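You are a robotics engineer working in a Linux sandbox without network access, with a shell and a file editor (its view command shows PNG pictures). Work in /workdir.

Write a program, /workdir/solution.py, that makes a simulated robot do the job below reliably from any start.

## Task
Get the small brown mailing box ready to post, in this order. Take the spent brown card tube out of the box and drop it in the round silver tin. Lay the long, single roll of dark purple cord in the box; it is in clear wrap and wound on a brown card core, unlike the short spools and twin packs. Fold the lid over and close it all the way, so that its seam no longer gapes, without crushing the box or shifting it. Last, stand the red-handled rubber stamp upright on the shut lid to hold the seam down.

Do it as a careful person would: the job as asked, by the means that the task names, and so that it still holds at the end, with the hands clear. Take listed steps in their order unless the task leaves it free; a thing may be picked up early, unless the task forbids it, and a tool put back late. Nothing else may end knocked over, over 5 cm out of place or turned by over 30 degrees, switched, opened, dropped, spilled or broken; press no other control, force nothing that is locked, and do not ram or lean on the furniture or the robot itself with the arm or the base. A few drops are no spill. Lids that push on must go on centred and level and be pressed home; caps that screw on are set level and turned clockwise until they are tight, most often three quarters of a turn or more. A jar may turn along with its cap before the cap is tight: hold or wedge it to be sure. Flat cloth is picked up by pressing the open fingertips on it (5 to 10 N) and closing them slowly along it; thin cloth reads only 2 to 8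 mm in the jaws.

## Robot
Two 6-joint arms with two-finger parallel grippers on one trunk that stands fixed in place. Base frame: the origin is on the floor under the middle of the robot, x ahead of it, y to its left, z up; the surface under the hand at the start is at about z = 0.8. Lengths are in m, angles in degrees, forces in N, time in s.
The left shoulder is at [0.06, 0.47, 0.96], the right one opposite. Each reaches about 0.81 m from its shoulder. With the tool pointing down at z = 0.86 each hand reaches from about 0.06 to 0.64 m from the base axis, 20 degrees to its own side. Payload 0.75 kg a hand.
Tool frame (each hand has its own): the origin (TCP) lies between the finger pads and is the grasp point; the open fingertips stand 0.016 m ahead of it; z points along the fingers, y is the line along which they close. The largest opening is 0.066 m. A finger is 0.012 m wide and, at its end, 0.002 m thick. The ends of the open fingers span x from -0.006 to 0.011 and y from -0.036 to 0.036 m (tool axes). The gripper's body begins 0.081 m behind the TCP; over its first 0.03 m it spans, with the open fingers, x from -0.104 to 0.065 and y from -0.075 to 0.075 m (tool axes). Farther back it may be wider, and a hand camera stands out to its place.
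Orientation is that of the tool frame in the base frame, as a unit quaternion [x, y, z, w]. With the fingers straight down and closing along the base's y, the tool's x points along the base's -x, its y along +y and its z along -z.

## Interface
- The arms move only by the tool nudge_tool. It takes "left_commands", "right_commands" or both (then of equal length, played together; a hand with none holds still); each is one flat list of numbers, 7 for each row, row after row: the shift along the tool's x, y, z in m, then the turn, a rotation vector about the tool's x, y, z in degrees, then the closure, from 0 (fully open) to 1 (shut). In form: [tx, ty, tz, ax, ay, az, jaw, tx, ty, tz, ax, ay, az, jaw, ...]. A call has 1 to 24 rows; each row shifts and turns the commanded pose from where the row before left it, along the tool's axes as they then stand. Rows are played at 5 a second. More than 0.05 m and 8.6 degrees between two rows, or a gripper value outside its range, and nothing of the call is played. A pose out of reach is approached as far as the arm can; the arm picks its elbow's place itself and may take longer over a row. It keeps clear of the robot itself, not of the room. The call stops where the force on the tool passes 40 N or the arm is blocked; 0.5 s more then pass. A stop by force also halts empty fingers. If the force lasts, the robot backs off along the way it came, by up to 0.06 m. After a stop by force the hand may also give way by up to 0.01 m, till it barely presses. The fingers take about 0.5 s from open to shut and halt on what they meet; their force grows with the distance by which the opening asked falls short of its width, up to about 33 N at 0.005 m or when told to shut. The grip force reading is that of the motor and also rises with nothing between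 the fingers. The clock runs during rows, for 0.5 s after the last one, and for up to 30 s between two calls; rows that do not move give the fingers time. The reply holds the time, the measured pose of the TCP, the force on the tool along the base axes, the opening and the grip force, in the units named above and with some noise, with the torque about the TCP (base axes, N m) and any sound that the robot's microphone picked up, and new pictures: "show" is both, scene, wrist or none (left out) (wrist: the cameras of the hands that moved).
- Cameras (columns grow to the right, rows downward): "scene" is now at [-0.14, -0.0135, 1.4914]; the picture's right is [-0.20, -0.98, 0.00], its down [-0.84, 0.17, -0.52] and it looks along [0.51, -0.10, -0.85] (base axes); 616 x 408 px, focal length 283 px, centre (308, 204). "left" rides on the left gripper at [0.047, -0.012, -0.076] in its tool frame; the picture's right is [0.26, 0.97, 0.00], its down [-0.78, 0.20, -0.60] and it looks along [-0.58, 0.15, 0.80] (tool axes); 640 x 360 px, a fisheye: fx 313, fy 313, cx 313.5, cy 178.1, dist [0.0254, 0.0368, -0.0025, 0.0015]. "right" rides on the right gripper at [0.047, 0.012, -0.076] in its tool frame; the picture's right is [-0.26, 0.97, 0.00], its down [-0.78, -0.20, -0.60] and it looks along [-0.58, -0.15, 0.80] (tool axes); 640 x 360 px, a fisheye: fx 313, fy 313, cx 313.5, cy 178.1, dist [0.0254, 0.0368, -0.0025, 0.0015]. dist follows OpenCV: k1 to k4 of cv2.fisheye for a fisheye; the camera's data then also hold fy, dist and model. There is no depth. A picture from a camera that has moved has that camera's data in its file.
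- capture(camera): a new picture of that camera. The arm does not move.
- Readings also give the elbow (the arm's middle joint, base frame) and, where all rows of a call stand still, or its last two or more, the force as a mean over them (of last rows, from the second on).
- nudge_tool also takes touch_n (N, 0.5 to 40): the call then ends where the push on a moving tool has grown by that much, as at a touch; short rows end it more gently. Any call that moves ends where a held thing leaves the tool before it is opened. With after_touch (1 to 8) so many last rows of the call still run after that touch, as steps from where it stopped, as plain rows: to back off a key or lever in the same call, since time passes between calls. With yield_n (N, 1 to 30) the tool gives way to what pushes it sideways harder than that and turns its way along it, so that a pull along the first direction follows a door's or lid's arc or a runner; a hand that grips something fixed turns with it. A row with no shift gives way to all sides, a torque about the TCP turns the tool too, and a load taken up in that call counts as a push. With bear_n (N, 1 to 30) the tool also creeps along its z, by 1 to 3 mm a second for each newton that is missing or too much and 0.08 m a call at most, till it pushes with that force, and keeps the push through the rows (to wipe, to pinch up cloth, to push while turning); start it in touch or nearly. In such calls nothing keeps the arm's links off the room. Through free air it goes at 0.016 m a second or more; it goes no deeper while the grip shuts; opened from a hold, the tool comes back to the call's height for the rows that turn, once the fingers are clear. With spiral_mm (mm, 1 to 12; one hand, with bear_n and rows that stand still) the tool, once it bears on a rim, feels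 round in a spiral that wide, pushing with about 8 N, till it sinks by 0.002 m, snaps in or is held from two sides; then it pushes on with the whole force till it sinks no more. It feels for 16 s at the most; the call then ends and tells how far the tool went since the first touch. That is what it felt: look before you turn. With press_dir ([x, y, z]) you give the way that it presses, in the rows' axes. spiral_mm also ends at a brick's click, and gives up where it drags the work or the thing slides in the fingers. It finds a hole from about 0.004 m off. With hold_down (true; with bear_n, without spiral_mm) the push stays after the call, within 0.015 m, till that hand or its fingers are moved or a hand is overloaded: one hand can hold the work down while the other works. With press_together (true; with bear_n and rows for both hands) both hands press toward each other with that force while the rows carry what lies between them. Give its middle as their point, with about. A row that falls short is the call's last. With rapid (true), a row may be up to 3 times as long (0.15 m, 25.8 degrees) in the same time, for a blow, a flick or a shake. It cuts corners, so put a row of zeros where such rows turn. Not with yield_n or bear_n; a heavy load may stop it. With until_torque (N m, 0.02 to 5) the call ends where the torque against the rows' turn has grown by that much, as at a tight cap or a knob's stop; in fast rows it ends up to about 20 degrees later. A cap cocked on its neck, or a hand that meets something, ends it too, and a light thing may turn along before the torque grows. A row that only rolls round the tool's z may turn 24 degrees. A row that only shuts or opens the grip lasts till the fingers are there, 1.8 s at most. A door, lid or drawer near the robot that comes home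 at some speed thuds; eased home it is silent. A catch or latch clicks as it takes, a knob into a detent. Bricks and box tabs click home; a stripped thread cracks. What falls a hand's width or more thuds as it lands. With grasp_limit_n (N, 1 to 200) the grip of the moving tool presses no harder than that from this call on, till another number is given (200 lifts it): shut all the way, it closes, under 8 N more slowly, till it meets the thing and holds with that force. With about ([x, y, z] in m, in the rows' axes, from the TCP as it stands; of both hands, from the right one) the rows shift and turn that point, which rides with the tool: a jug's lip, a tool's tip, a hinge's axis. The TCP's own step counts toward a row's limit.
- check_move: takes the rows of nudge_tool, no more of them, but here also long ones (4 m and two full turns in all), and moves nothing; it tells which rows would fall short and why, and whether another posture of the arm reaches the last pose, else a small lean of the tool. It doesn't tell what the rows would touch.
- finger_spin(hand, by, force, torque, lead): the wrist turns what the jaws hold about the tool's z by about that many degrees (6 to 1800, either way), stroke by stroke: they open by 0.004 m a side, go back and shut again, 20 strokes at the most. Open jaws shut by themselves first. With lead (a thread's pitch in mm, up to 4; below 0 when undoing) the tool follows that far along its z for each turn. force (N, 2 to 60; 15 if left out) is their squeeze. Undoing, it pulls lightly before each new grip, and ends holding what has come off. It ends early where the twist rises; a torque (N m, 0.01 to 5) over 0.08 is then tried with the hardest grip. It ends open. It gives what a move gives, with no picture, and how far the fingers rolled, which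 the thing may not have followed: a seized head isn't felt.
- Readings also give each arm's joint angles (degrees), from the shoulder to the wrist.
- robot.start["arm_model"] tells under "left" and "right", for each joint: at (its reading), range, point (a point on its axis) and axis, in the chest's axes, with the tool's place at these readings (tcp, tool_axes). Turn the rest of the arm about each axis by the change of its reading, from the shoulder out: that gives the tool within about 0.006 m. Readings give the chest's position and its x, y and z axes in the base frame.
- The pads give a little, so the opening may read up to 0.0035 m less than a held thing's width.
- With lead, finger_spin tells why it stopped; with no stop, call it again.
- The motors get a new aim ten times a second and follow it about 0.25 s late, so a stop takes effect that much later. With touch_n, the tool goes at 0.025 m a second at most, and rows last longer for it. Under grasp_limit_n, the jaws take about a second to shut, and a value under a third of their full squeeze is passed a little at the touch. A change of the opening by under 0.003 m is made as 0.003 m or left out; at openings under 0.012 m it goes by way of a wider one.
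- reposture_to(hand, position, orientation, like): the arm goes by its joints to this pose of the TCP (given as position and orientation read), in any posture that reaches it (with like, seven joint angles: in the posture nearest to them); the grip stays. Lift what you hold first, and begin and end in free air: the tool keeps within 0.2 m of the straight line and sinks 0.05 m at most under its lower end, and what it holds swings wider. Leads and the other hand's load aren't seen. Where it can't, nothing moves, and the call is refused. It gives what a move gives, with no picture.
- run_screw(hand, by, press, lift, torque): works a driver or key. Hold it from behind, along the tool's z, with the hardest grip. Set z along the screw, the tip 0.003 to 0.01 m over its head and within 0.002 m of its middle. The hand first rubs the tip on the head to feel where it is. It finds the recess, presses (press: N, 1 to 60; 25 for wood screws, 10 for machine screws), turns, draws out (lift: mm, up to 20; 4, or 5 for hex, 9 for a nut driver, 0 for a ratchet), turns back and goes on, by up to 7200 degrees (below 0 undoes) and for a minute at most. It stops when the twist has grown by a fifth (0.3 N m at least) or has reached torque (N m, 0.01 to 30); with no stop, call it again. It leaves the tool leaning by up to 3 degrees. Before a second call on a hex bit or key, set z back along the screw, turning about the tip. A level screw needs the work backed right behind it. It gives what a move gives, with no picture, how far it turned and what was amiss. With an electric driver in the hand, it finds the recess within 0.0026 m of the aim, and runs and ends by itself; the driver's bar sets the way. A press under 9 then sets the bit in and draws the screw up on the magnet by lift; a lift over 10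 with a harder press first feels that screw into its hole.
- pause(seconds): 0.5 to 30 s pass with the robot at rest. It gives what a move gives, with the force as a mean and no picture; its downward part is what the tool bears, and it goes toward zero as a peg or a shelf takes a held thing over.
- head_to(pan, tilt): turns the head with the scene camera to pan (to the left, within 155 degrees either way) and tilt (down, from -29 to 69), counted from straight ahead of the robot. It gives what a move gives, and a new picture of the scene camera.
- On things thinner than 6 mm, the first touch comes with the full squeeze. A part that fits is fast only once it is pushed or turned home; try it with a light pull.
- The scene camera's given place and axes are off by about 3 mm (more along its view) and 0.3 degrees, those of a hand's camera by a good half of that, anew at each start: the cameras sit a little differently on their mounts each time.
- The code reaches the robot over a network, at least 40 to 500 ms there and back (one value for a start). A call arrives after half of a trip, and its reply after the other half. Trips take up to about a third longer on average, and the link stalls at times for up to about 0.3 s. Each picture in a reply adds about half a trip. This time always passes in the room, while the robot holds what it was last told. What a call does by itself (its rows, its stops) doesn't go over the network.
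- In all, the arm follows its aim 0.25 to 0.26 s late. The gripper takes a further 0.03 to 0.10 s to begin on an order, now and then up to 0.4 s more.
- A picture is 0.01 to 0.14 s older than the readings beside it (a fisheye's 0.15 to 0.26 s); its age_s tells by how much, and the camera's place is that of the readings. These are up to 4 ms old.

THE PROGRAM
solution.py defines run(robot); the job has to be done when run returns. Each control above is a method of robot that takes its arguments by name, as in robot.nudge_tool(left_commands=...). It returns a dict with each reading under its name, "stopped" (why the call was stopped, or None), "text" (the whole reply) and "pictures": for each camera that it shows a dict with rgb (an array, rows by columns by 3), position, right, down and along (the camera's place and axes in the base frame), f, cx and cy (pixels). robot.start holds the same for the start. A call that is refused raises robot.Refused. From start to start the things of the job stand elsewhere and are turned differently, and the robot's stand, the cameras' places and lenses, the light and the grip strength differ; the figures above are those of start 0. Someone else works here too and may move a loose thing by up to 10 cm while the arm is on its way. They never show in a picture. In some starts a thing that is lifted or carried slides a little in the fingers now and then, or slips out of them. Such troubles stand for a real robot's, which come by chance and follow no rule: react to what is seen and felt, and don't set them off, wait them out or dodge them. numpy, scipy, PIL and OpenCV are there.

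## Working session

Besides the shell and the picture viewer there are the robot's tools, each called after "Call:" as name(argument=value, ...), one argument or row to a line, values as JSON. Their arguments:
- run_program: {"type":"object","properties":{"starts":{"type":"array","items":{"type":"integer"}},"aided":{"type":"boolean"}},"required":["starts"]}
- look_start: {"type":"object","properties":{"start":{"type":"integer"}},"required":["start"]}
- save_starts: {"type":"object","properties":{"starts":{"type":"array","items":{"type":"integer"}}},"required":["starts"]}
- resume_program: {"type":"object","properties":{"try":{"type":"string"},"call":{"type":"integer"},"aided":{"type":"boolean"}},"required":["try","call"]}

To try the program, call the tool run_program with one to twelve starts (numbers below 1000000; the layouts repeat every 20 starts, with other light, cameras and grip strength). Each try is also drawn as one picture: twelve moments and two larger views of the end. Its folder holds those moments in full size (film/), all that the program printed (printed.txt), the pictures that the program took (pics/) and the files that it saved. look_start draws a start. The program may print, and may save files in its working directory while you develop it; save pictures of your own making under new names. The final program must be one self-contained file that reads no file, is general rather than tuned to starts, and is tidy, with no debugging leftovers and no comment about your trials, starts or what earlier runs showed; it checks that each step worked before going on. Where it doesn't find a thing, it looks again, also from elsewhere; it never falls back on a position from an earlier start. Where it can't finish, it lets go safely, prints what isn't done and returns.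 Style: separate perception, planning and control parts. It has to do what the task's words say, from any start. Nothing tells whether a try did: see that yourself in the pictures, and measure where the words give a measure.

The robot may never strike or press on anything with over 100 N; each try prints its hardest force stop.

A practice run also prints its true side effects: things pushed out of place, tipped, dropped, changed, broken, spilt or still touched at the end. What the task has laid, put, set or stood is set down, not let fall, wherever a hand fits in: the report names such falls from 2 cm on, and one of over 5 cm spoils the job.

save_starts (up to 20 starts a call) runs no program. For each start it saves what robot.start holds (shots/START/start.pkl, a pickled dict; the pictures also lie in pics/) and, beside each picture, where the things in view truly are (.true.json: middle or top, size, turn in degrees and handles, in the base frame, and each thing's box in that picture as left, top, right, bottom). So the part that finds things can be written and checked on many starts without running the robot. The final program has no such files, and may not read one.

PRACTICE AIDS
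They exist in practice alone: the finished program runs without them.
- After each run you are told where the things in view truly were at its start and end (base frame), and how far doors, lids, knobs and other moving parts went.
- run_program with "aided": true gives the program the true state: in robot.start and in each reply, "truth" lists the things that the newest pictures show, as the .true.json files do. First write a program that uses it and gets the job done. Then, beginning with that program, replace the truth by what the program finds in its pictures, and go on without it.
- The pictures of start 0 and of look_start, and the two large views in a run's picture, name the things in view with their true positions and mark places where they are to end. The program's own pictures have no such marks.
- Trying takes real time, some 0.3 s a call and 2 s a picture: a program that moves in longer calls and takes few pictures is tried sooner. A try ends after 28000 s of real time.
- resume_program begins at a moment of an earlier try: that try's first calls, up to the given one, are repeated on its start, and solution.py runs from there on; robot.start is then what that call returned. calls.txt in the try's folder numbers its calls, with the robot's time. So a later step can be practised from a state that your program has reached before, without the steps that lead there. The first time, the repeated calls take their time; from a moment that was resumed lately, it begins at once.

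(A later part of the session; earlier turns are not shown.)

Call:
run_program(
  starts=[260,261,262,263,264,265,266,267,268,269,270,271],
)

```text
start 260: the program ran to its end; ended at 251 s after 99 calls; force stops 0; side effects: none; picture: runs/054_start260/film.png
truly, at the start (base frame, m): spent card core middle [0.39, 0.0, 0.825], turned -90.0 degrees; scrap tin top [0.449, -0.274, 0.804], turned -103.0 degrees; wrapped purple cone middle [0.444, 0.176, 0.815], turned -90.0 degrees; mailing box top [0.39, 0.0, 0.804], turned 90.0 degrees; mailing box lid middle [0.318, 0.0, 0.901], turned to 110.0 degrees (shut 0.0, open 115.0); rubber stamp middle [0.276, -0.201, 0.839], turned -111.0 degrees; mailing box top top [0.314, 0.0, 0.905], turned 90.0 degrees; kraft mailing box middle [0.39, 0.0, 0.821], turned 90.0 degrees; scrap tin middle [0.449, -0.274, 0.825], turned -103.0 degrees; bench scale tare button middle [0.544, -0.255, 0.819], slid to -0.0 (shut 0.0, open 0.002); whale-fall blue cord spool middle [0.603, 0.089, 0.922], turned -90.0 degrees; prussian blue cord spool middle [0.603, 0.118, 0.922], turned -90.0 degrees; jade blue cord spool middle [0.603, 0.059, 0.922], turned -90.0 degrees; iceland blue cord spool middle [0.603, 0.148, 0.922], turned -90.0 degrees; navy twin pack middle [0.562, -0.06, 0.814], turned -93.0 degrees; kraft sample tray middle [0.62, 0.08, 0.944], turned -90.0 degrees
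truly, at the end (base frame, m): spent card core middle [0.441, -0.274, 0.825], turned -179.0 degrees; scrap tin top [0.449, -0.273, 0.804], turned -102.0 degrees; mailing box top [0.393, -0.001, 0.804], turned 90.0 degrees; mailing box lid middle [0.402, -0.001, 0.842], turned to -0.0 degrees (shut 0.0, open 115.0); rubber stamp middle [0.409, 0.002, 0.883], turned -96.0 degrees; mailing box top top [0.408, -0.001, 0.844], turned 90.0 degrees; sponge middle [0.32, -0.6, 0.816]; scrap tin middle [0.449, -0.273, 0.825], turned -102.0 degrees; spray bottle trigger middle [0.388, -0.807, 1.025], turned to -0.0 degrees (shut 0.0, open 20.0); empty bobbin middle [0.535, 0.545, 0.822], turned 110.0 degrees; empty bobbin middle [0.525, 0.59, 0.822], turned 70.0 degrees; wrapped ivory spool middle [0.554, 0.444, 0.814], turned 46.0 degrees; wrapped coral spool middle [0.538, 0.336, 0.814], turned 72.0 degrees; wrapped lilac spool middle [0.527, 0.292, 0.814], turned 174.0 degrees; red cord sample sachet middle [0.55, -0.565, 0.801], turned -86.0 degrees; blue cord cone middle [0.605, 0.5, 0.862], turned -90.0 degrees
truly, parts that move: mailing box lid turns from 0 (shut) to 115 (open) degrees: 110 at the start, -0 to 110.3 on the way, -0 at the end; bench scale tare button slides from 0 (shut) to 2 (open) mm: -0 at the start, -0 to -0 on the way, -0 at the end; spray bottle trigger turns from 0 (shut) to 20 (open) degrees: -0 at the start, -0 to -0 on the way, -0 at the end
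The box is ready to post.

start 261: the program ran to its end; ended at 289 s after 96 calls; force stops 0; side effects: none; picture: runs/054_start261/film.png
truly, at the start (base frame, m): spent card core middle [0.39, 0.0, 0.825], turned -90.0 degrees; scrap tin top [0.327, -0.153, 0.804], turned 58.0 degrees; wrapped purple cone middle [0.444, 0.176, 0.815], turned -90.0 degrees; mailing box top [0.39, 0.0, 0.804], turned 90.0 degrees; mailing box lid middle [0.318, 0.0, 0.901], turned to 110.0 degrees (shut 0.0, open 115.0); rubber stamp middle [0.267, -0.297, 0.839], turned 113.0 degrees; mailing box top top [0.314, 0.0, 0.905], turned 90.0 degrees; scrap tin middle [0.327, -0.153, 0.825], turned 58.0 degrees; kraft mailing box middle [0.39, 0.0, 0.821], turned 90.0 degrees; bench scale tare button middle [0.544, -0.255, 0.819], slid to -0.0 (shut 0.0, open 0.002); whale-fall blue cord spool middle [0.603, 0.089, 0.922], turned -90.0 degrees; jade blue cord spool middle [0.603, 0.059, 0.922], turned -90.0 degrees; prussian blue cord spool middle [0.603, 0.118, 0.922], turned -90.0 degrees; iceland blue cord spool middle [0.603, 0.148, 0.922], turned -90.0 degrees; kraft sample tray middle [0.62, 0.08, 0.944], turned -90.0 degrees; moonlight blue cord spool middle [0.632, 0.088, 0.956], turned -90.0 degrees
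truly, at the end (base frame, m): spent card core middle [0.322, -0.156, 0.825], turned -165.0 degrees; scrap tin top [0.327, -0.153, 0.804], turned 59.0 degrees; wrapped purple cone middle [0.384, -0.003, 0.818], turned -179.0 degrees; mailing box top [0.395, 0.001, 0.804], turned 90.0 degrees; mailing box lid middle [0.404, 0.001, 0.842], turned to -0.0 degrees (shut 0.0, open 115.0); rubber stamp middle [0.411, 0.003, 0.883], turned 129.0 degrees; mailing box top top [0.41, 0.001, 0.844], turned 90.0 degrees; sponge middle [0.32, -0.6, 0.816]; scrap tin middle [0.327, -0.153, 0.825], turned 59.0 degrees; empty bobbin middle [0.535, 0.545, 0.822], turned 110.0 degrees; wrapped ivory spool middle [0.554, 0.444, 0.814], turned 46.0 degrees; wrapped coral spool middle [0.538, 0.336, 0.814], turned 72.0 degrees; wrapped lilac spool middle [0.527, 0.292, 0.814], turned 174.0 degrees; red cord sample sachet middle [0.55, -0.565, 0.801], turned -86.0 degrees; blue cord cone middle [0.605, 0.5, 0.862], turned -90.0 degrees; blossom twin pack middle [0.585, 0.389, 0.814], turned -52.0 degrees
truly, parts that move: mailing box lid turns from 0 (shut) to 115 (open) degrees: 110 at the start, -0 to 110.4 on the way, -0 at the end; bench scale tare button slides from 0 (shut) to 2 (open) mm: -0 at the start, -0 to -0 on the way, -0 at the end; spray bottle trigger turns from 0 (shut) to 20 (open) degrees: -0 at the start, -0 to -0 on the way, -0 at the end
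The box is ready to post.

start 262: the program ran to its end; ended at 238 s after 99 calls; force stops 0; side effects: none; picture: runs/054_start262/film.png
truly, at the start (base frame, m): spent card core middle [0.39, 0.0, 0.825], turned -90.0 degrees; scrap tin top [0.303, -0.207, 0.804], turned -32.0 degrees; wrapped purple cone middle [0.444, 0.176, 0.815], turned -90.0 degrees; mailing box top [0.39, 0.0, 0.804], turned 90.0 degrees; mailing box lid middle [0.318, 0.0, 0.901], turned to 110.0 degrees (shut 0.0, open 115.0); rubber stamp middle [0.41, -0.277, 0.839], turned -136.0 degrees; mailing box top top [0.314, 0.0, 0.905], turned 90.0 degrees; scrap tin middle [0.303, -0.207, 0.825], turned -32.0 degrees; kraft mailing box middle [0.39, 0.0, 0.821], turned 90.0 degrees; bench scale tare button middle [0.544, -0.255, 0.819], slid to -0.0 (shut 0.0, open 0.002); jade blue cord spool middle [0.603, 0.059, 0.922], turned -90.0 degrees; whale-fall blue cord spool middle [0.603, 0.089, 0.922], turned -90.0 degrees; prussian blue cord spool middle [0.603, 0.118, 0.922], turned -90.0 degrees; iceland blue cord spool middle [0.603, 0.148, 0.922], turned -90.0 degrees; kraft sample tray middle [0.62, 0.08, 0.944], turned -90.0 degrees; moonlight blue cord spool middle [0.632, 0.088, 0.956], turned -90.0 degrees
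truly, at the end (base frame, m): spent card core middle [0.299, -0.211, 0.825], turned -165.0 degrees; scrap tin top [0.303, -0.207, 0.804], turned -32.0 degrees; wrapped purple cone middle [0.383, 0.004, 0.818], turned -178.0 degrees; mailing box top [0.392, 0.003, 0.804], turned 91.0 degrees; mailing box lid middle [0.401, 0.003, 0.842], turned to -0.0 degrees (shut 0.0, open 115.0); rubber stamp middle [0.408, 0.002, 0.883], turned -105.0 degrees; mailing box top top [0.407, 0.003, 0.844], turned 91.0 degrees; sponge middle [0.32, -0.6, 0.816]; scrap tin middle [0.303, -0.207, 0.825], turned -32.0 degrees; spray bottle trigger middle [0.388, -0.807, 1.025], turned to -0.0 degrees (shut 0.0, open 20.0); wrapped ivory spool middle [0.554, 0.444, 0.814], turned 46.0 degrees; wrapped coral spool middle [0.538, 0.336, 0.814], turned 72.0 degrees; wrapped lilac spool middle [0.527, 0.292, 0.814], turned 174.0 degrees; red cord sample sachet middle [0.55, -0.565, 0.801], turned -86.0 degrees; blue cord cone middle [0.605, 0.5, 0.862], turned -90.0 degrees; blossom twin pack middle [0.585, 0.389, 0.814], turned -52.0 degrees
truly, parts that move: mailing box lid turns from 0 (shut) to 115 (open) degrees: 110 at the start, -0 to 114.5 on the way, -0 at the end; bench scale tare button slides from 0 (shut) to 2 (open) mm: -0 at the start, -0 to -0 on the way, -0 at the end; spray bottle trigger turns from 0 (shut) to 20 (open) degrees: -0 at the start, -0 to -0 on the way, -0 at the end
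The box is ready to post.

start 263: the program ran to its end; ended at 252 s after 95 calls; force stops 0; side effects: none; picture: runs/054_start263/film.png
truly, at the start (base frame, m): spent card core middle [0.39, 0.0, 0.825], turned -90.0 degrees; scrap tin top [0.453, -0.295, 0.804], turned -90.0 degrees; wrapped purple cone middle [0.444, 0.176, 0.815], turned -90.0 degrees; mailing box top [0.39, 0.0, 0.804], turned 90.0 degrees; mailing box lid middle [0.318, 0.0, 0.901], turned to 110.0 degrees (shut 0.0, open 115.0); rubber stamp middle [0.333, -0.304, 0.839], turned 86.0 degrees; mailing box top top [0.314, 0.0, 0.905], turned 90.0 degrees; scrap tin middle [0.453, -0.295, 0.825], turned -90.0 degrees; kraft mailing box middle [0.39, 0.0, 0.821], turned 90.0 degrees; bench scale tare button middle [0.544, -0.255, 0.819], slid to -0.0 (shut 0.0, open 0.002); whale-fall blue cord spool middle [0.603, 0.089, 0.922], turned -90.0 degrees; jade blue cord spool middle [0.603, 0.059, 0.922], turned -90.0 degrees; prussian blue cord spool middle [0.603, 0.118, 0.922], turned -90.0 degrees; iceland blue cord spool middle [0.603, 0.148, 0.922], turned -90.0 degrees; kraft sample tray middle [0.62, 0.08, 0.944], turned -90.0 degrees; moonlight blue cord spool middle [0.632, 0.088, 0.956], turned -90.0 degrees
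truly, at the end (base frame, m): spent card core middle [0.447, -0.295, 0.825], turned 180.0 degrees; scrap tin top [0.453, -0.294, 0.804], turned -90.0 degrees; wrapped purple cone middle [0.386, 0.001, 0.818], turned -178.0 degrees; mailing box top [0.391, 0.001, 0.804], turned 90.0 degrees; mailing box lid middle [0.4, 0.001, 0.842], turned to -0.0 degrees (shut 0.0, open 115.0); rubber stamp middle [0.411, 0.004, 0.883], turned 116.0 degrees; mailing box top top [0.406, 0.001, 0.844], turned 90.0 degrees; sponge middle [0.32, -0.6, 0.816]; scrap tin middle [0.453, -0.294, 0.825], turned -90.0 degrees; wrapped ivory spool middle [0.554, 0.444, 0.814], turned 46.0 degrees; wrapped coral spool middle [0.538, 0.336, 0.814], turned 72.0 degrees; wrapped lilac spool middle [0.527, 0.292, 0.814], turned 174.0 degrees; red cord sample sachet middle [0.55, -0.565, 0.801], turned -86.0 degrees; blue cord cone middle [0.605, 0.5, 0.862], turned -90.0 degrees; blossom twin pack middle [0.585, 0.389, 0.814], turned -52.0 degrees; green cord sample sachet middle [0.54, -0.645, 0.801], turned -96.0 degrees
truly, parts that move: mailing box lid turns from 0 (shut) to 115 (open) degrees: 110 at the start, -0 to 110.1 on the way, -0 at the end; bench scale tare button slides from 0 (shut) to 2 (open) mm: -0 at the start, -0 to -0 on the way, -0 at the end; spray bottle trigger turns from 0 (shut) to 20 (open) degrees: -0 at the start, -0 to -0 on the way, -0 at the end
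The box is ready to post.

start 264: the program ran to its end; ended at 245 s after 93 calls; force stops 0; side effects: none; picture: runs/054_start264/film.png
truly, at the start (base frame, m): spent card core middle [0.39, 0.0, 0.825], turned -90.0 degrees; scrap tin top [0.445, -0.243, 0.804], turned 166.0 degrees; wrapped purple cone middle [0.444, 0.176, 0.815], turned -90.0 degrees; mailing box top [0.39, 0.0, 0.804], turned 90.0 degrees; mailing box lid middle [0.318, 0.0, 0.901], turned to 110.0 degrees (shut 0.0, open 115.0); rubber stamp middle [0.368, -0.342, 0.839], turned -89.0 degrees; mailing box top top [0.314, 0.0, 0.905], turned 90.0 degrees; kraft mailing box middle [0.39, 0.0, 0.821], turned 90.0 degrees; scrap tin middle [0.445, -0.243, 0.825], turned 166.0 degrees; whale-fall blue cord spool middle [0.603, 0.089, 0.922], turned -90.0 degrees; prussian blue cord spool middle [0.603, 0.118, 0.922], turned -90.0 degrees; jade blue cord spool middle [0.603, 0.059, 0.922], turned -90.0 degrees; iceland blue cord spool middle [0.603, 0.148, 0.922], turned -90.0 degrees; kraft sample tray middle [0.62, 0.08, 0.944], turned -90.0 degrees; moonlight blue cord spool middle [0.632, 0.088, 0.956], turned -90.0 degrees; wave blue cord spool middle [0.632, 0.118, 0.956], turned -90.0 degrees
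truly, at the end (base frame, m): spent card core middle [0.44, -0.246, 0.825], turned 179.0 degrees; scrap tin top [0.445, -0.243, 0.804], turned 166.0 degrees; wrapped purple cone middle [0.384, 0.0, 0.818], turned -176.0 degrees; mailing box top [0.392, 0.001, 0.804], turned 91.0 degrees; mailing box lid middle [0.401, 0.001, 0.842], turned to -0.0 degrees (shut 0.0, open 115.0); rubber stamp middle [0.408, 0.004, 0.883], turned -58.0 degrees; mailing box top top [0.407, 0.001, 0.844], turned 91.0 degrees; sponge middle [0.32, -0.6, 0.816]; scrap tin middle [0.445, -0.243, 0.825], turned 166.0 degrees; empty bobbin middle [0.535, 0.545, 0.822], turned 110.0 degrees; wrapped ivory spool middle [0.554, 0.444, 0.814], turned 46.0 degrees; wrapped coral spool middle [0.538, 0.336, 0.814], turned 72.0 degrees; wrapped lilac spool middle [0.527, 0.292, 0.814], turned 174.0 degrees; red cord sample sachet middle [0.55, -0.565, 0.801], turned -86.0 degrees; blue cord cone middle [0.605, 0.5, 0.862], turned -90.0 degrees; blossom twin pack middle [0.585, 0.389, 0.814], turned -52.0 degrees
truly, parts that move: mailing box lid turns from 0 (shut) to 115 (open) degrees: 110 at the start, -0 to 115 on the way, -0 at the end; bench scale tare button slides from 0 (shut) to 2 (open) mm: -0 at the start, -0 to -0 on the way, -0 at the end; spray bottle trigger turns from 0 (shut) to 20 (open) degrees: -0 at the start, -0 to -0 on the way, -0 at the end
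The box is ready to post.

start 265: the program ran to its end; ended at 223 s after 84 calls; force stops 0; side effects: none; picture: runs/054_start265/film.png
truly, at the start (base frame, m): spent card core middle [0.39, 0.1, 0.825], turned -90.0 degrees; scrap tin top [0.412, -0.088, 0.804], turned -139.0 degrees; wrapped purple cone middle [0.444, 0.276, 0.815], turned -90.0 degrees; mailing box top [0.39, 0.1, 0.804], turned 90.0 degrees; mailing box lid middle [0.318, 0.1, 0.901], turned to 110.0 degrees (shut 0.0, open 115.0); rubber stamp middle [0.3, -0.183, 0.839], turned 72.0 degrees; mailing box top top [0.314, 0.1, 0.905], turned 90.0 degrees; scrap tin middle [0.412, -0.088, 0.825], turned -139.0 degrees; kraft mailing box middle [0.39, 0.1, 0.821], turned 90.0 degrees; whale-fall blue cord spool middle [0.603, 0.189, 0.922], turned -90.0 degrees; jade blue cord spool middle [0.603, 0.159, 0.922], turned -90.0 degrees; prussian blue cord spool middle [0.603, 0.218, 0.922], turned -90.0 degrees; iceland blue cord spool middle [0.603, 0.248, 0.922], turned -90.0 degrees; moonlight blue cord spool middle [0.632, 0.188, 0.956], turned -90.0 degrees; kraft sample tray middle [0.62, 0.18, 0.944], turned -90.0 degrees; wave blue cord spool middle [0.632, 0.218, 0.956], turned -90.0 degrees
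truly, at the end (base frame, m): spent card core middle [0.418, -0.094, 0.825], turned -40.0 degrees; scrap tin top [0.412, -0.088, 0.804], turned -139.0 degrees; mailing box top [0.391, 0.098, 0.804], turned 90.0 degrees; mailing box lid middle [0.4, 0.098, 0.842], turned to -0.0 degrees (shut 0.0, open 115.0); rubber stamp middle [0.417, 0.098, 0.883], turned 72.0 degrees; mailing box top top [0.406, 0.098, 0.844], turned 90.0 degrees; sponge middle [0.32, -0.5, 0.816]; spray bottle trigger middle [0.388, -0.707, 1.025], turned to -0.0 degrees (shut 0.0, open 20.0); spray bottle middle [0.42, -0.725, 0.935], turned -30.0 degrees; wrapped lilac spool middle [0.527, 0.391, 0.814], turned 174.0 degrees; wrapped coral spool middle [0.538, 0.436, 0.814], turned 72.0 degrees; red cord sample sachet middle [0.55, -0.465, 0.801], turned -86.0 degrees; green cord sample sachet middle [0.54, -0.545, 0.801], turned -96.0 degrees; wrapped ivory spool middle [0.554, 0.543, 0.814], turned 46.0 degrees; blossom twin pack middle [0.585, 0.489, 0.814], turned -52.0 degrees; yellow cord sample sachet middle [0.55, -0.625, 0.801], turned -81.0 degrees
truly, parts that move: mailing box lid turns from 0 (shut) to 115 (open) degrees: 110 at the start, -0 to 110.1 on the way, -0 at the end; bench scale tare button slides from 0 (shut) to 2 (open) mm: -0 at the start, -0 to -0 on the way, -0 at the end; spray bottle trigger turns from 0 (shut) to 20 (open) degrees: -0 at the start, -0 to -0 on the way, -0 at the end
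The box is ready to post.

start 266: the program ran to its end; ended at 226 s after 91 calls; force stops 0; side effects: none; picture: runs/054_start266/film.png
truly, at the start (base frame, m): spent card core middle [0.39, 0.0, 0.825], turned -90.0 degrees; scrap tin top [0.44, -0.137, 0.804], turned 20.0 degrees; wrapped purple cone middle [0.444, 0.176, 0.815], turned -90.0 degrees; mailing box top [0.39, 0.0, 0.804], turned 90.0 degrees; mailing box lid middle [0.318, 0.0, 0.901], turned to 110.0 degrees (shut 0.0, open 115.0); rubber stamp middle [0.296, -0.259, 0.839], turned -105.0 degrees; mailing box top top [0.314, 0.0, 0.905], turned 90.0 degrees; scrap tin middle [0.44, -0.137, 0.825], turned 20.0 degrees; kraft mailing box middle [0.39, 0.0, 0.821], turned 90.0 degrees; bench scale tare button middle [0.544, -0.255, 0.819], slid to -0.0 (shut 0.0, open 0.002); prussian blue cord spool middle [0.603, 0.118, 0.922], turned -90.0 degrees; whale-fall blue cord spool middle [0.603, 0.089, 0.922], turned -90.0 degrees; iceland blue cord spool middle [0.603, 0.148, 0.922], turned -90.0 degrees; jade blue cord spool middle [0.603, 0.059, 0.922], turned -90.0 degrees; navy twin pack middle [0.562, -0.06, 0.814], turned -93.0 degrees; wave blue cord spool middle [0.632, 0.118, 0.956], turned -90.0 degrees
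truly, at the end (base frame, m): spent card core middle [0.434, -0.138, 0.825], turned -165.0 degrees; scrap tin top [0.44, -0.137, 0.804], turned 20.0 degrees; mailing box top [0.391, 0.0, 0.804], turned 90.0 degrees; mailing box lid middle [0.4, 0.0, 0.842], turned to -0.0 degrees (shut 0.0, open 115.0); rubber stamp middle [0.406, 0.004, 0.883], turned -91.0 degrees; mailing box top top [0.406, 0.0, 0.844], turned 90.0 degrees; sponge middle [0.32, -0.6, 0.816]; spray bottle trigger middle [0.388, -0.807, 1.025], turned to -0.0 degrees (shut 0.0, open 20.0); empty bobbin middle [0.535, 0.545, 0.822], turned 110.0 degrees; empty bobbin middle [0.525, 0.59, 0.822], turned 70.0 degrees; red cord sample sachet middle [0.55, -0.565, 0.801], turned -86.0 degrees; wrapped ivory spool middle [0.554, 0.444, 0.814], turned 46.0 degrees; wrapped coral spool middle [0.538, 0.336, 0.814], turned 72.0 degrees; wrapped lilac spool middle [0.527, 0.292, 0.814], turned 174.0 degrees; green cord sample sachet middle [0.54, -0.645, 0.801], turned -96.0 degrees; blue cord cone middle [0.605, 0.5, 0.862], turned -90.0 degrees
truly, parts that move: mailing box lid turns from 0 (shut) to 115 (open) degrees: 110 at the start, -0 to 110.1 on the way, -0 at the end; bench scale tare button slides from 0 (shut) to 2 (open) mm: -0 at the start, -0 to -0 on the way, -0 at the end; spray bottle trigger turns from 0 (shut) to 20 (open) degrees: -0 at the start, -0 to -0 on the way, -0 at the end
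The box is ready to post.

start 267: the program ran to its end; ended at 233 s after 93 calls; force stops 0; side effects: none; picture: runs/054_start267/film.png
truly, at the start (base frame, m): spent card core middle [0.39, 0.0, 0.825], turned -90.0 degrees; scrap tin top [0.407, -0.234, 0.804], turned 25.0 degrees; wrapped purple cone middle [0.444, 0.176, 0.815], turned -90.0 degrees; mailing box top [0.39, 0.0, 0.804], turned 90.0 degrees; mailing box lid middle [0.318, 0.0, 0.901], turned to 110.0 degrees (shut 0.0, open 115.0); rubber stamp middle [0.313, -0.305, 0.839], turned 134.0 degrees; mailing box top top [0.314, 0.0, 0.905], turned 90.0 degrees; kraft mailing box middle [0.39, 0.0, 0.821], turned 90.0 degrees; scrap tin middle [0.407, -0.234, 0.825], turned 25.0 degrees; jade blue cord spool middle [0.603, 0.059, 0.922], turned -90.0 degrees; whale-fall blue cord spool middle [0.603, 0.089, 0.922], turned -90.0 degrees; prussian blue cord spool middle [0.603, 0.118, 0.922], turned -90.0 degrees; iceland blue cord spool middle [0.603, 0.148, 0.922], turned -90.0 degrees; kraft sample tray middle [0.62, 0.08, 0.944], turned -90.0 degrees; moonlight blue cord spool middle [0.632, 0.088, 0.956], turned -90.0 degrees; wave blue cord spool middle [0.632, 0.118, 0.956], turned -90.0 degrees
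truly, at the end (base frame, m): spent card core middle [0.403, -0.237, 0.825], turned 179.0 degrees; scrap tin top [0.407, -0.234, 0.804], turned 25.0 degrees; wrapped purple cone middle [0.393, 0.005, 0.822], turned -179.0 degrees; mailing box top [0.393, 0.003, 0.804], turned 90.0 degrees; mailing box lid middle [0.402, 0.003, 0.842], turned to -0.0 degrees (shut 0.0, open 115.0); rubber stamp middle [0.411, 0.004, 0.883], turned 164.0 degrees; mailing box top top [0.408, 0.003, 0.844], turned 90.0 degrees; sponge middle [0.32, -0.6, 0.816]; scrap tin middle [0.407, -0.234, 0.825], turned 25.0 degrees; spray bottle trigger middle [0.388, -0.807, 1.025], turned to -0.0 degrees (shut 0.0, open 20.0); empty bobbin middle [0.535, 0.545, 0.822], turned 110.0 degrees; empty bobbin middle [0.525, 0.59, 0.822], turned 70.0 degrees; wrapped ivory spool middle [0.554, 0.443, 0.814], turned 46.0 degrees; wrapped coral spool middle [0.538, 0.336, 0.814], turned 72.0 degrees; wrapped lilac spool middle [0.527, 0.291, 0.814], turned 174.0 degrees; red cord sample sachet middle [0.55, -0.565, 0.801], turned -86.0 degrees
truly, parts that move: mailing box lid turns from 0 (shut) to 115 (open) degrees: 110 at the start, -0 to 110.2 on the way, -0 at the end; bench scale tare button slides from 0 (shut) to 2 (open) mm: -0 at the start, -0 to -0 on the way, -0 at the end; spray bottle trigger turns from 0 (shut) to 20 (open) degrees: -0 at the start, -0 to -0 on the way, -0 at the end
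The box is ready to post.

start 268: the program ran to its end; ended at 238 s after 99 calls; force stops 0; side effects: none; picture: runs/054_start268/film.png
truly, at the start (base frame, m): spent card core middle [0.39, 0.1, 0.825], turned -90.0 degrees; scrap tin top [0.444, -0.169, 0.804], turned 177.0 degrees; wrapped purple cone middle [0.444, 0.276, 0.815], turned -90.0 degrees; mailing box top [0.39, 0.1, 0.804], turned 90.0 degrees; mailing box lid middle [0.318, 0.1, 0.901], turned to 110.0 degrees (shut 0.0, open 115.0); rubber stamp middle [0.266, -0.222, 0.839], turned 49.0 degrees; mailing box top top [0.314, 0.1, 0.905], turned 90.0 degrees; iceland blue cord spool middle [0.603, 0.248, 0.922], turned -90.0 degrees; kraft mailing box middle [0.39, 0.1, 0.821], turned 90.0 degrees; prussian blue cord spool middle [0.603, 0.218, 0.922], turned -90.0 degrees; whale-fall blue cord spool middle [0.603, 0.189, 0.922], turned -90.0 degrees; sea blue cord spool middle [0.632, 0.247, 0.956], turned -90.0 degrees; jade blue cord spool middle [0.603, 0.159, 0.922], turned -90.0 degrees; wave blue cord spool middle [0.632, 0.218, 0.956], turned -90.0 degrees; moonlight blue cord spool middle [0.632, 0.188, 0.956], turned -90.0 degrees; kraft sample tray middle [0.62, 0.18, 0.944], turned -90.0 degrees
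truly, at the end (base frame, m): spent card core middle [0.452, -0.164, 0.815], turned -45.0 degrees; mailing box top [0.393, 0.098, 0.804], turned 90.0 degrees; mailing box lid middle [0.402, 0.098, 0.842], turned to -0.0 degrees (shut 0.0, open 115.0); rubber stamp middle [0.414, 0.095, 0.883], turned 167.0 degrees; mailing box top top [0.408, 0.098, 0.844], turned 90.0 degrees; sponge middle [0.32, -0.5, 0.816]; spray bottle trigger middle [0.388, -0.707, 1.025], turned to -0.0 degrees (shut 0.0, open 20.0); spray bottle middle [0.42, -0.725, 0.935], turned -30.0 degrees; wrapped lilac spool middle [0.527, 0.391, 0.814], turned 174.0 degrees; wrapped coral spool middle [0.538, 0.436, 0.814], turned 72.0 degrees; red cord sample sachet middle [0.55, -0.465, 0.801], turned -86.0 degrees; green cord sample sachet middle [0.54, -0.545, 0.801], turned -96.0 degrees; wrapped ivory spool middle [0.554, 0.543, 0.814], turned 46.0 degrees; scrap tin middle [0.444, -0.169, 0.825], turned 177.0 degrees; empty bobbin middle [0.535, 0.645, 0.822], turned 110.0 degrees; blossom twin pack middle [0.585, 0.489, 0.814], turned -52.0 degrees
truly, parts that move: mailing box lid turns from 0 (shut) to 115 (open) degrees: 110 at the start, -0 to 110.3 on the way, -0 at the end; bench scale tare button slides from 0 (shut) to 2 (open) mm: -0 at the start, -0 to -0 on the way, -0 at the end; spray bottle trigger turns from 0 (shut) to 20 (open) degrees: -0 at the start, -0 to -0 on the way, -0 at the end
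The box is ready to post.

start 269: the program ran to its end; ended at 246 s after 99 calls; force stops 0; side effects: none; picture: runs/054_start269/film.png
truly, at the start (base frame, m): spent card core middle [0.39, 0.1, 0.825], turned -90.0 degrees; scrap tin top [0.448, -0.101, 0.804], turned 16.0 degrees; wrapped purple cone middle [0.444, 0.276, 0.815], turned -90.0 degrees; mailing box top [0.39, 0.1, 0.804], turned 90.0 degrees; mailing box lid middle [0.318, 0.1, 0.901], turned to 110.0 degrees (shut 0.0, open 115.0); rubber stamp middle [0.288, -0.133, 0.839], turned 130.0 degrees; mailing box top top [0.314, 0.1, 0.905], turned 90.0 degrees; kraft mailing box middle [0.39, 0.1, 0.821], turned 90.0 degrees; prussian blue cord spool middle [0.603, 0.218, 0.922], turned -90.0 degrees; iceland blue cord spool middle [0.603, 0.248, 0.922], turned -90.0 degrees; whale-fall blue cord spool middle [0.603, 0.189, 0.922], turned -90.0 degrees; scrap tin middle [0.448, -0.101, 0.825], turned 16.0 degrees; jade blue cord spool middle [0.603, 0.159, 0.922], turned -90.0 degrees; wave blue cord spool middle [0.632, 0.218, 0.956], turned -90.0 degrees; sea blue cord spool middle [0.632, 0.247, 0.956], turned -90.0 degrees; moonlight blue cord spool middle [0.632, 0.188, 0.956], turned -90.0 degrees
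truly, at the end (base frame, m): spent card core middle [0.447, -0.106, 0.825], turned -19.0 degrees; mailing box top [0.393, 0.098, 0.804], turned 90.0 degrees; mailing box lid middle [0.402, 0.098, 0.842], turned to -0.0 degrees (shut 0.0, open 115.0); rubber stamp middle [0.414, 0.095, 0.883], turned 161.0 degrees; mailing box top top [0.408, 0.098, 0.844], turned 90.0 degrees; sponge middle [0.32, -0.5, 0.816]; spray bottle trigger middle [0.388, -0.707, 1.025], turned to -0.0 degrees (shut 0.0, open 20.0); spray bottle middle [0.42, -0.725, 0.935], turned -30.0 degrees; wrapped lilac spool middle [0.527, 0.391, 0.814], turned 174.0 degrees; wrapped coral spool middle [0.538, 0.436, 0.814], turned 72.0 degrees; red cord sample sachet middle [0.55, -0.465, 0.801], turned -86.0 degrees; green cord sample sachet middle [0.54, -0.545, 0.801], turned -96.0 degrees; wrapped ivory spool middle [0.554, 0.543, 0.814], turned 46.0 degrees; empty bobbin middle [0.535, 0.645, 0.822], turned 110.0 degrees; blossom twin pack middle [0.585, 0.489, 0.814], turned -52.0 degrees; yellow cord sample sachet middle [0.55, -0.625, 0.801], turned -81.0 degrees
truly, parts that move: mailing box lid turns from 0 (shut) to 115 (open) degrees: 110 at the start, -0 to 110.2 on the way, -0 at the end; bench scale tare button slides from 0 (shut) to 2 (open) mm: -0 at the start, -0 to -0 on the way, -0 at the end; spray bottle trigger turns from 0 (shut) to 20 (open) degrees: -0 at the start, -0 to -0 on the way, -0 at the end
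The box is ready to post.

start 270: the program ran to its end; ended at 252 s after 111 calls; force stops 0; side effects: none; picture: runs/054_start270/film.png
truly, at the start (base frame, m): spent card core middle [0.39, 0.1, 0.825], turned -90.0 degrees; scrap tin top [0.442, -0.182, 0.804], turned 84.0 degrees; wrapped purple cone middle [0.444, 0.276, 0.815], turned -90.0 degrees; mailing box top [0.39, 0.1, 0.804], turned 90.0 degrees; mailing box lid middle [0.318, 0.1, 0.901], turned to 110.0 degrees (shut 0.0, open 115.0); rubber stamp middle [0.381, -0.069, 0.839], turned 18.0 degrees; mailing box top top [0.314, 0.1, 0.905], turned 90.0 degrees; iceland blue cord spool middle [0.603, 0.248, 0.922], turned -90.0 degrees; prussian blue cord spool middle [0.603, 0.218, 0.922], turned -90.0 degrees; sea blue cord spool middle [0.632, 0.247, 0.956], turned -90.0 degrees; wave blue cord spool middle [0.632, 0.218, 0.956], turned -90.0 degrees; whale-fall blue cord spool middle [0.603, 0.189, 0.922], turned -90.0 degrees; moonlight blue cord spool middle [0.632, 0.188, 0.956], turned -90.0 degrees; jade blue cord spool middle [0.603, 0.159, 0.922], turned -90.0 degrees; kraft sample tray middle [0.62, 0.18, 0.944], turned -90.0 degrees; wrapped lilac spool middle [0.527, 0.391, 0.814], turned 174.0 degrees
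truly, at the end (base frame, m): spent card core middle [0.442, -0.182, 0.815], turned 118.0 degrees; mailing box top [0.392, 0.099, 0.804], turned 90.0 degrees; mailing box lid middle [0.401, 0.099, 0.842], turned to -0.0 degrees (shut 0.0, open 115.0); rubber stamp middle [0.408, 0.096, 0.883], turned 32.0 degrees; mailing box top top [0.407, 0.099, 0.844], turned 90.0 degrees; sponge middle [0.32, -0.5, 0.816]; spray bottle trigger middle [0.388, -0.707, 1.025], turned to -0.0 degrees (shut 0.0, open 20.0); spray bottle middle [0.42, -0.725, 0.935], turned -30.0 degrees; wrapped lilac spool middle [0.527, 0.391, 0.814], turned 174.0 degrees; wrapped coral spool middle [0.538, 0.436, 0.814], turned 72.0 degrees; red cord sample sachet middle [0.55, -0.465, 0.801], turned -86.0 degrees; green cord sample sachet middle [0.54, -0.545, 0.801], turned -96.0 degrees; wrapped ivory spool middle [0.554, 0.543, 0.814], turned 46.0 degrees; scrap tin middle [0.44, -0.183, 0.825], turned 88.0 degrees; empty bobbin middle [0.535, 0.645, 0.822], turned 110.0 degrees; blossom twin pack middle [0.585, 0.489, 0.814], turned -52.0 degrees
truly, parts that move: mailing box lid turns from 0 (shut) to 115 (open) degrees: 110 at the start, -0 to 110.1 on the way, -0 at the end; bench scale tare button slides from 0 (shut) to 2 (open) mm: -0 at the start, -0 to -0 on the way, -0 at the end; spray bottle trigger turns from 0 (shut) to 20 (open) degrees: -0 at the start, -0 to -0 on the way, -0 at the end; printer power switch turns from -12 (shut) to 12 (open) degrees: -12 at the start, -12 to -12 on the way, -12 at the end
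The box is ready to post.

start 271: the program ran to its end; ended at 246 s after 94 calls; force stops 0; side effects: none; picture: runs/054_start271/film.png
truly, at the start (base frame, m): scrap tin top [0.374, -0.141, 0.804], turned 151.0 degrees; wrapped purple cone middle [0.444, 0.176, 0.815], turned -90.0 degrees; mailing box lid middle [0.318, 0.0, 0.901], turned to 110.0 degrees (shut 0.0, open 115.0); rubber stamp middle [0.259, -0.251, 0.839], turned -40.0 degrees; mailing box top top [0.314, 0.0, 0.905], turned 90.0 degrees; scrap tin middle [0.374, -0.141, 0.825], turned 151.0 degrees; kraft mailing box middle [0.39, 0.0, 0.821], turned 90.0 degrees; prussian blue cord spool middle [0.603, 0.118, 0.922], turned -90.0 degrees; whale-fall blue cord spool middle [0.603, 0.089, 0.922], turned -90.0 degrees; iceland blue cord spool middle [0.603, 0.148, 0.922], turned -90.0 degrees; jade blue cord spool middle [0.603, 0.059, 0.922], turned -90.0 degrees; wrapped dusky rose spool middle [0.549, 0.158, 0.815], turned -17.0 degrees; wave blue cord spool middle [0.632, 0.118, 0.956], turned -90.0 degrees; kraft sample tray middle [0.62, 0.08, 0.944], turned -90.0 degrees; moonlight blue cord spool middle [0.632, 0.088, 0.956], turned -90.0 degrees; sea blue cord spool middle [0.632, 0.147, 0.956], turned -90.0 degrees
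truly, at the end (base frame, m): spent card core middle [0.372, -0.146, 0.825], turned -166.0 degrees; scrap tin top [0.374, -0.141, 0.804], turned 151.0 degrees; wrapped purple cone middle [0.374, 0.003, 0.821], turned 179.0 degrees; mailing box top [0.39, 0.0, 0.804], turned 90.0 degrees; mailing box lid middle [0.399, 0.0, 0.842], turned to -0.0 degrees (shut 0.0, open 115.0); rubber stamp middle [0.411, 0.003, 0.883], turned -25.0 degrees; mailing box top top [0.405, 0.0, 0.844], turned 90.0 degrees; sponge middle [0.32, -0.6, 0.816]; empty bobbin middle [0.535, 0.545, 0.822], turned 110.0 degrees; empty bobbin middle [0.525, 0.59, 0.822], turned 70.0 degrees; wrapped ivory spool middle [0.554, 0.443, 0.814], turned 46.0 degrees; wrapped coral spool middle [0.538, 0.336, 0.814], turned 72.0 degrees; scrap tin middle [0.374, -0.141, 0.825], turned 151.0 degrees; wrapped lilac spool middle [0.527, 0.291, 0.814], turned 174.0 degrees; red cord sample sachet middle [0.55, -0.565, 0.801], turned -86.0 degrees; blue cord cone middle [0.605, 0.5, 0.862], turned -90.0 degrees
truly, parts that move: mailing box lid turns from 0 (shut) to 115 (open) degrees: 110 at the start, -0 to 110.1 on the way, -0 at the end; bench scale tare button slides from 0 (shut) to 2 (open) mm: -0 at the start, -0 to -0 on the way, -0 at the end; spray bottle trigger turns from 0 (shut) to 20 (open) degrees: -0 at the start, -0 to -0 on the way, -0 at the end
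The box is ready to post.
```

```bash
cd /workdir/dev; cat fin.py; python3 fin.py 054
```

```text
import sys,glob,os,json,numpy as np,cv2
rows=[]
for d in sorted(glob.glob(f'../runs/{sys.argv[1]}_start*')):
    pics=sorted(os.path.basename(p) for p in glob.glob(d+'/pics/*.png'))[3:]
    hand=[i for i,p in enumerate(pics) if 'scene' not in p]
    # the look after the fold: last hand picture from far that is followed at once by two head pictures
    k=[i for i in hand if i+2<len(pics) and all('scene' in pics[i+j] and int(pics[i+j][:3])<=int(pics[i][:3])+j+1 for j in (1,2))]
    fold=k[-1]; before=max(i for i in hand if i<fold)
    tiles=[]
    for p in (pics[before],pics[hand[-1]]):
        im=cv2.imread(f'{d}/pics/{p}')[0:300,170:470]
        im=cv2.resize(im,(230,230),interpolation=cv2.INTER_AREA)
        cv2.putText(im,d[-3:]+' '+p[:3],(3,14),0,0.5,(0,255,255),1); tiles.append(im)
    rows.append(np.hstack(tiles))
while len(rows)%3: rows.append(rows[0]*0)
cv2.imwrite('m.png',np.vstack([np.hstack(rows[i:i+3]) for i in range(0,len(rows),3)]))
```

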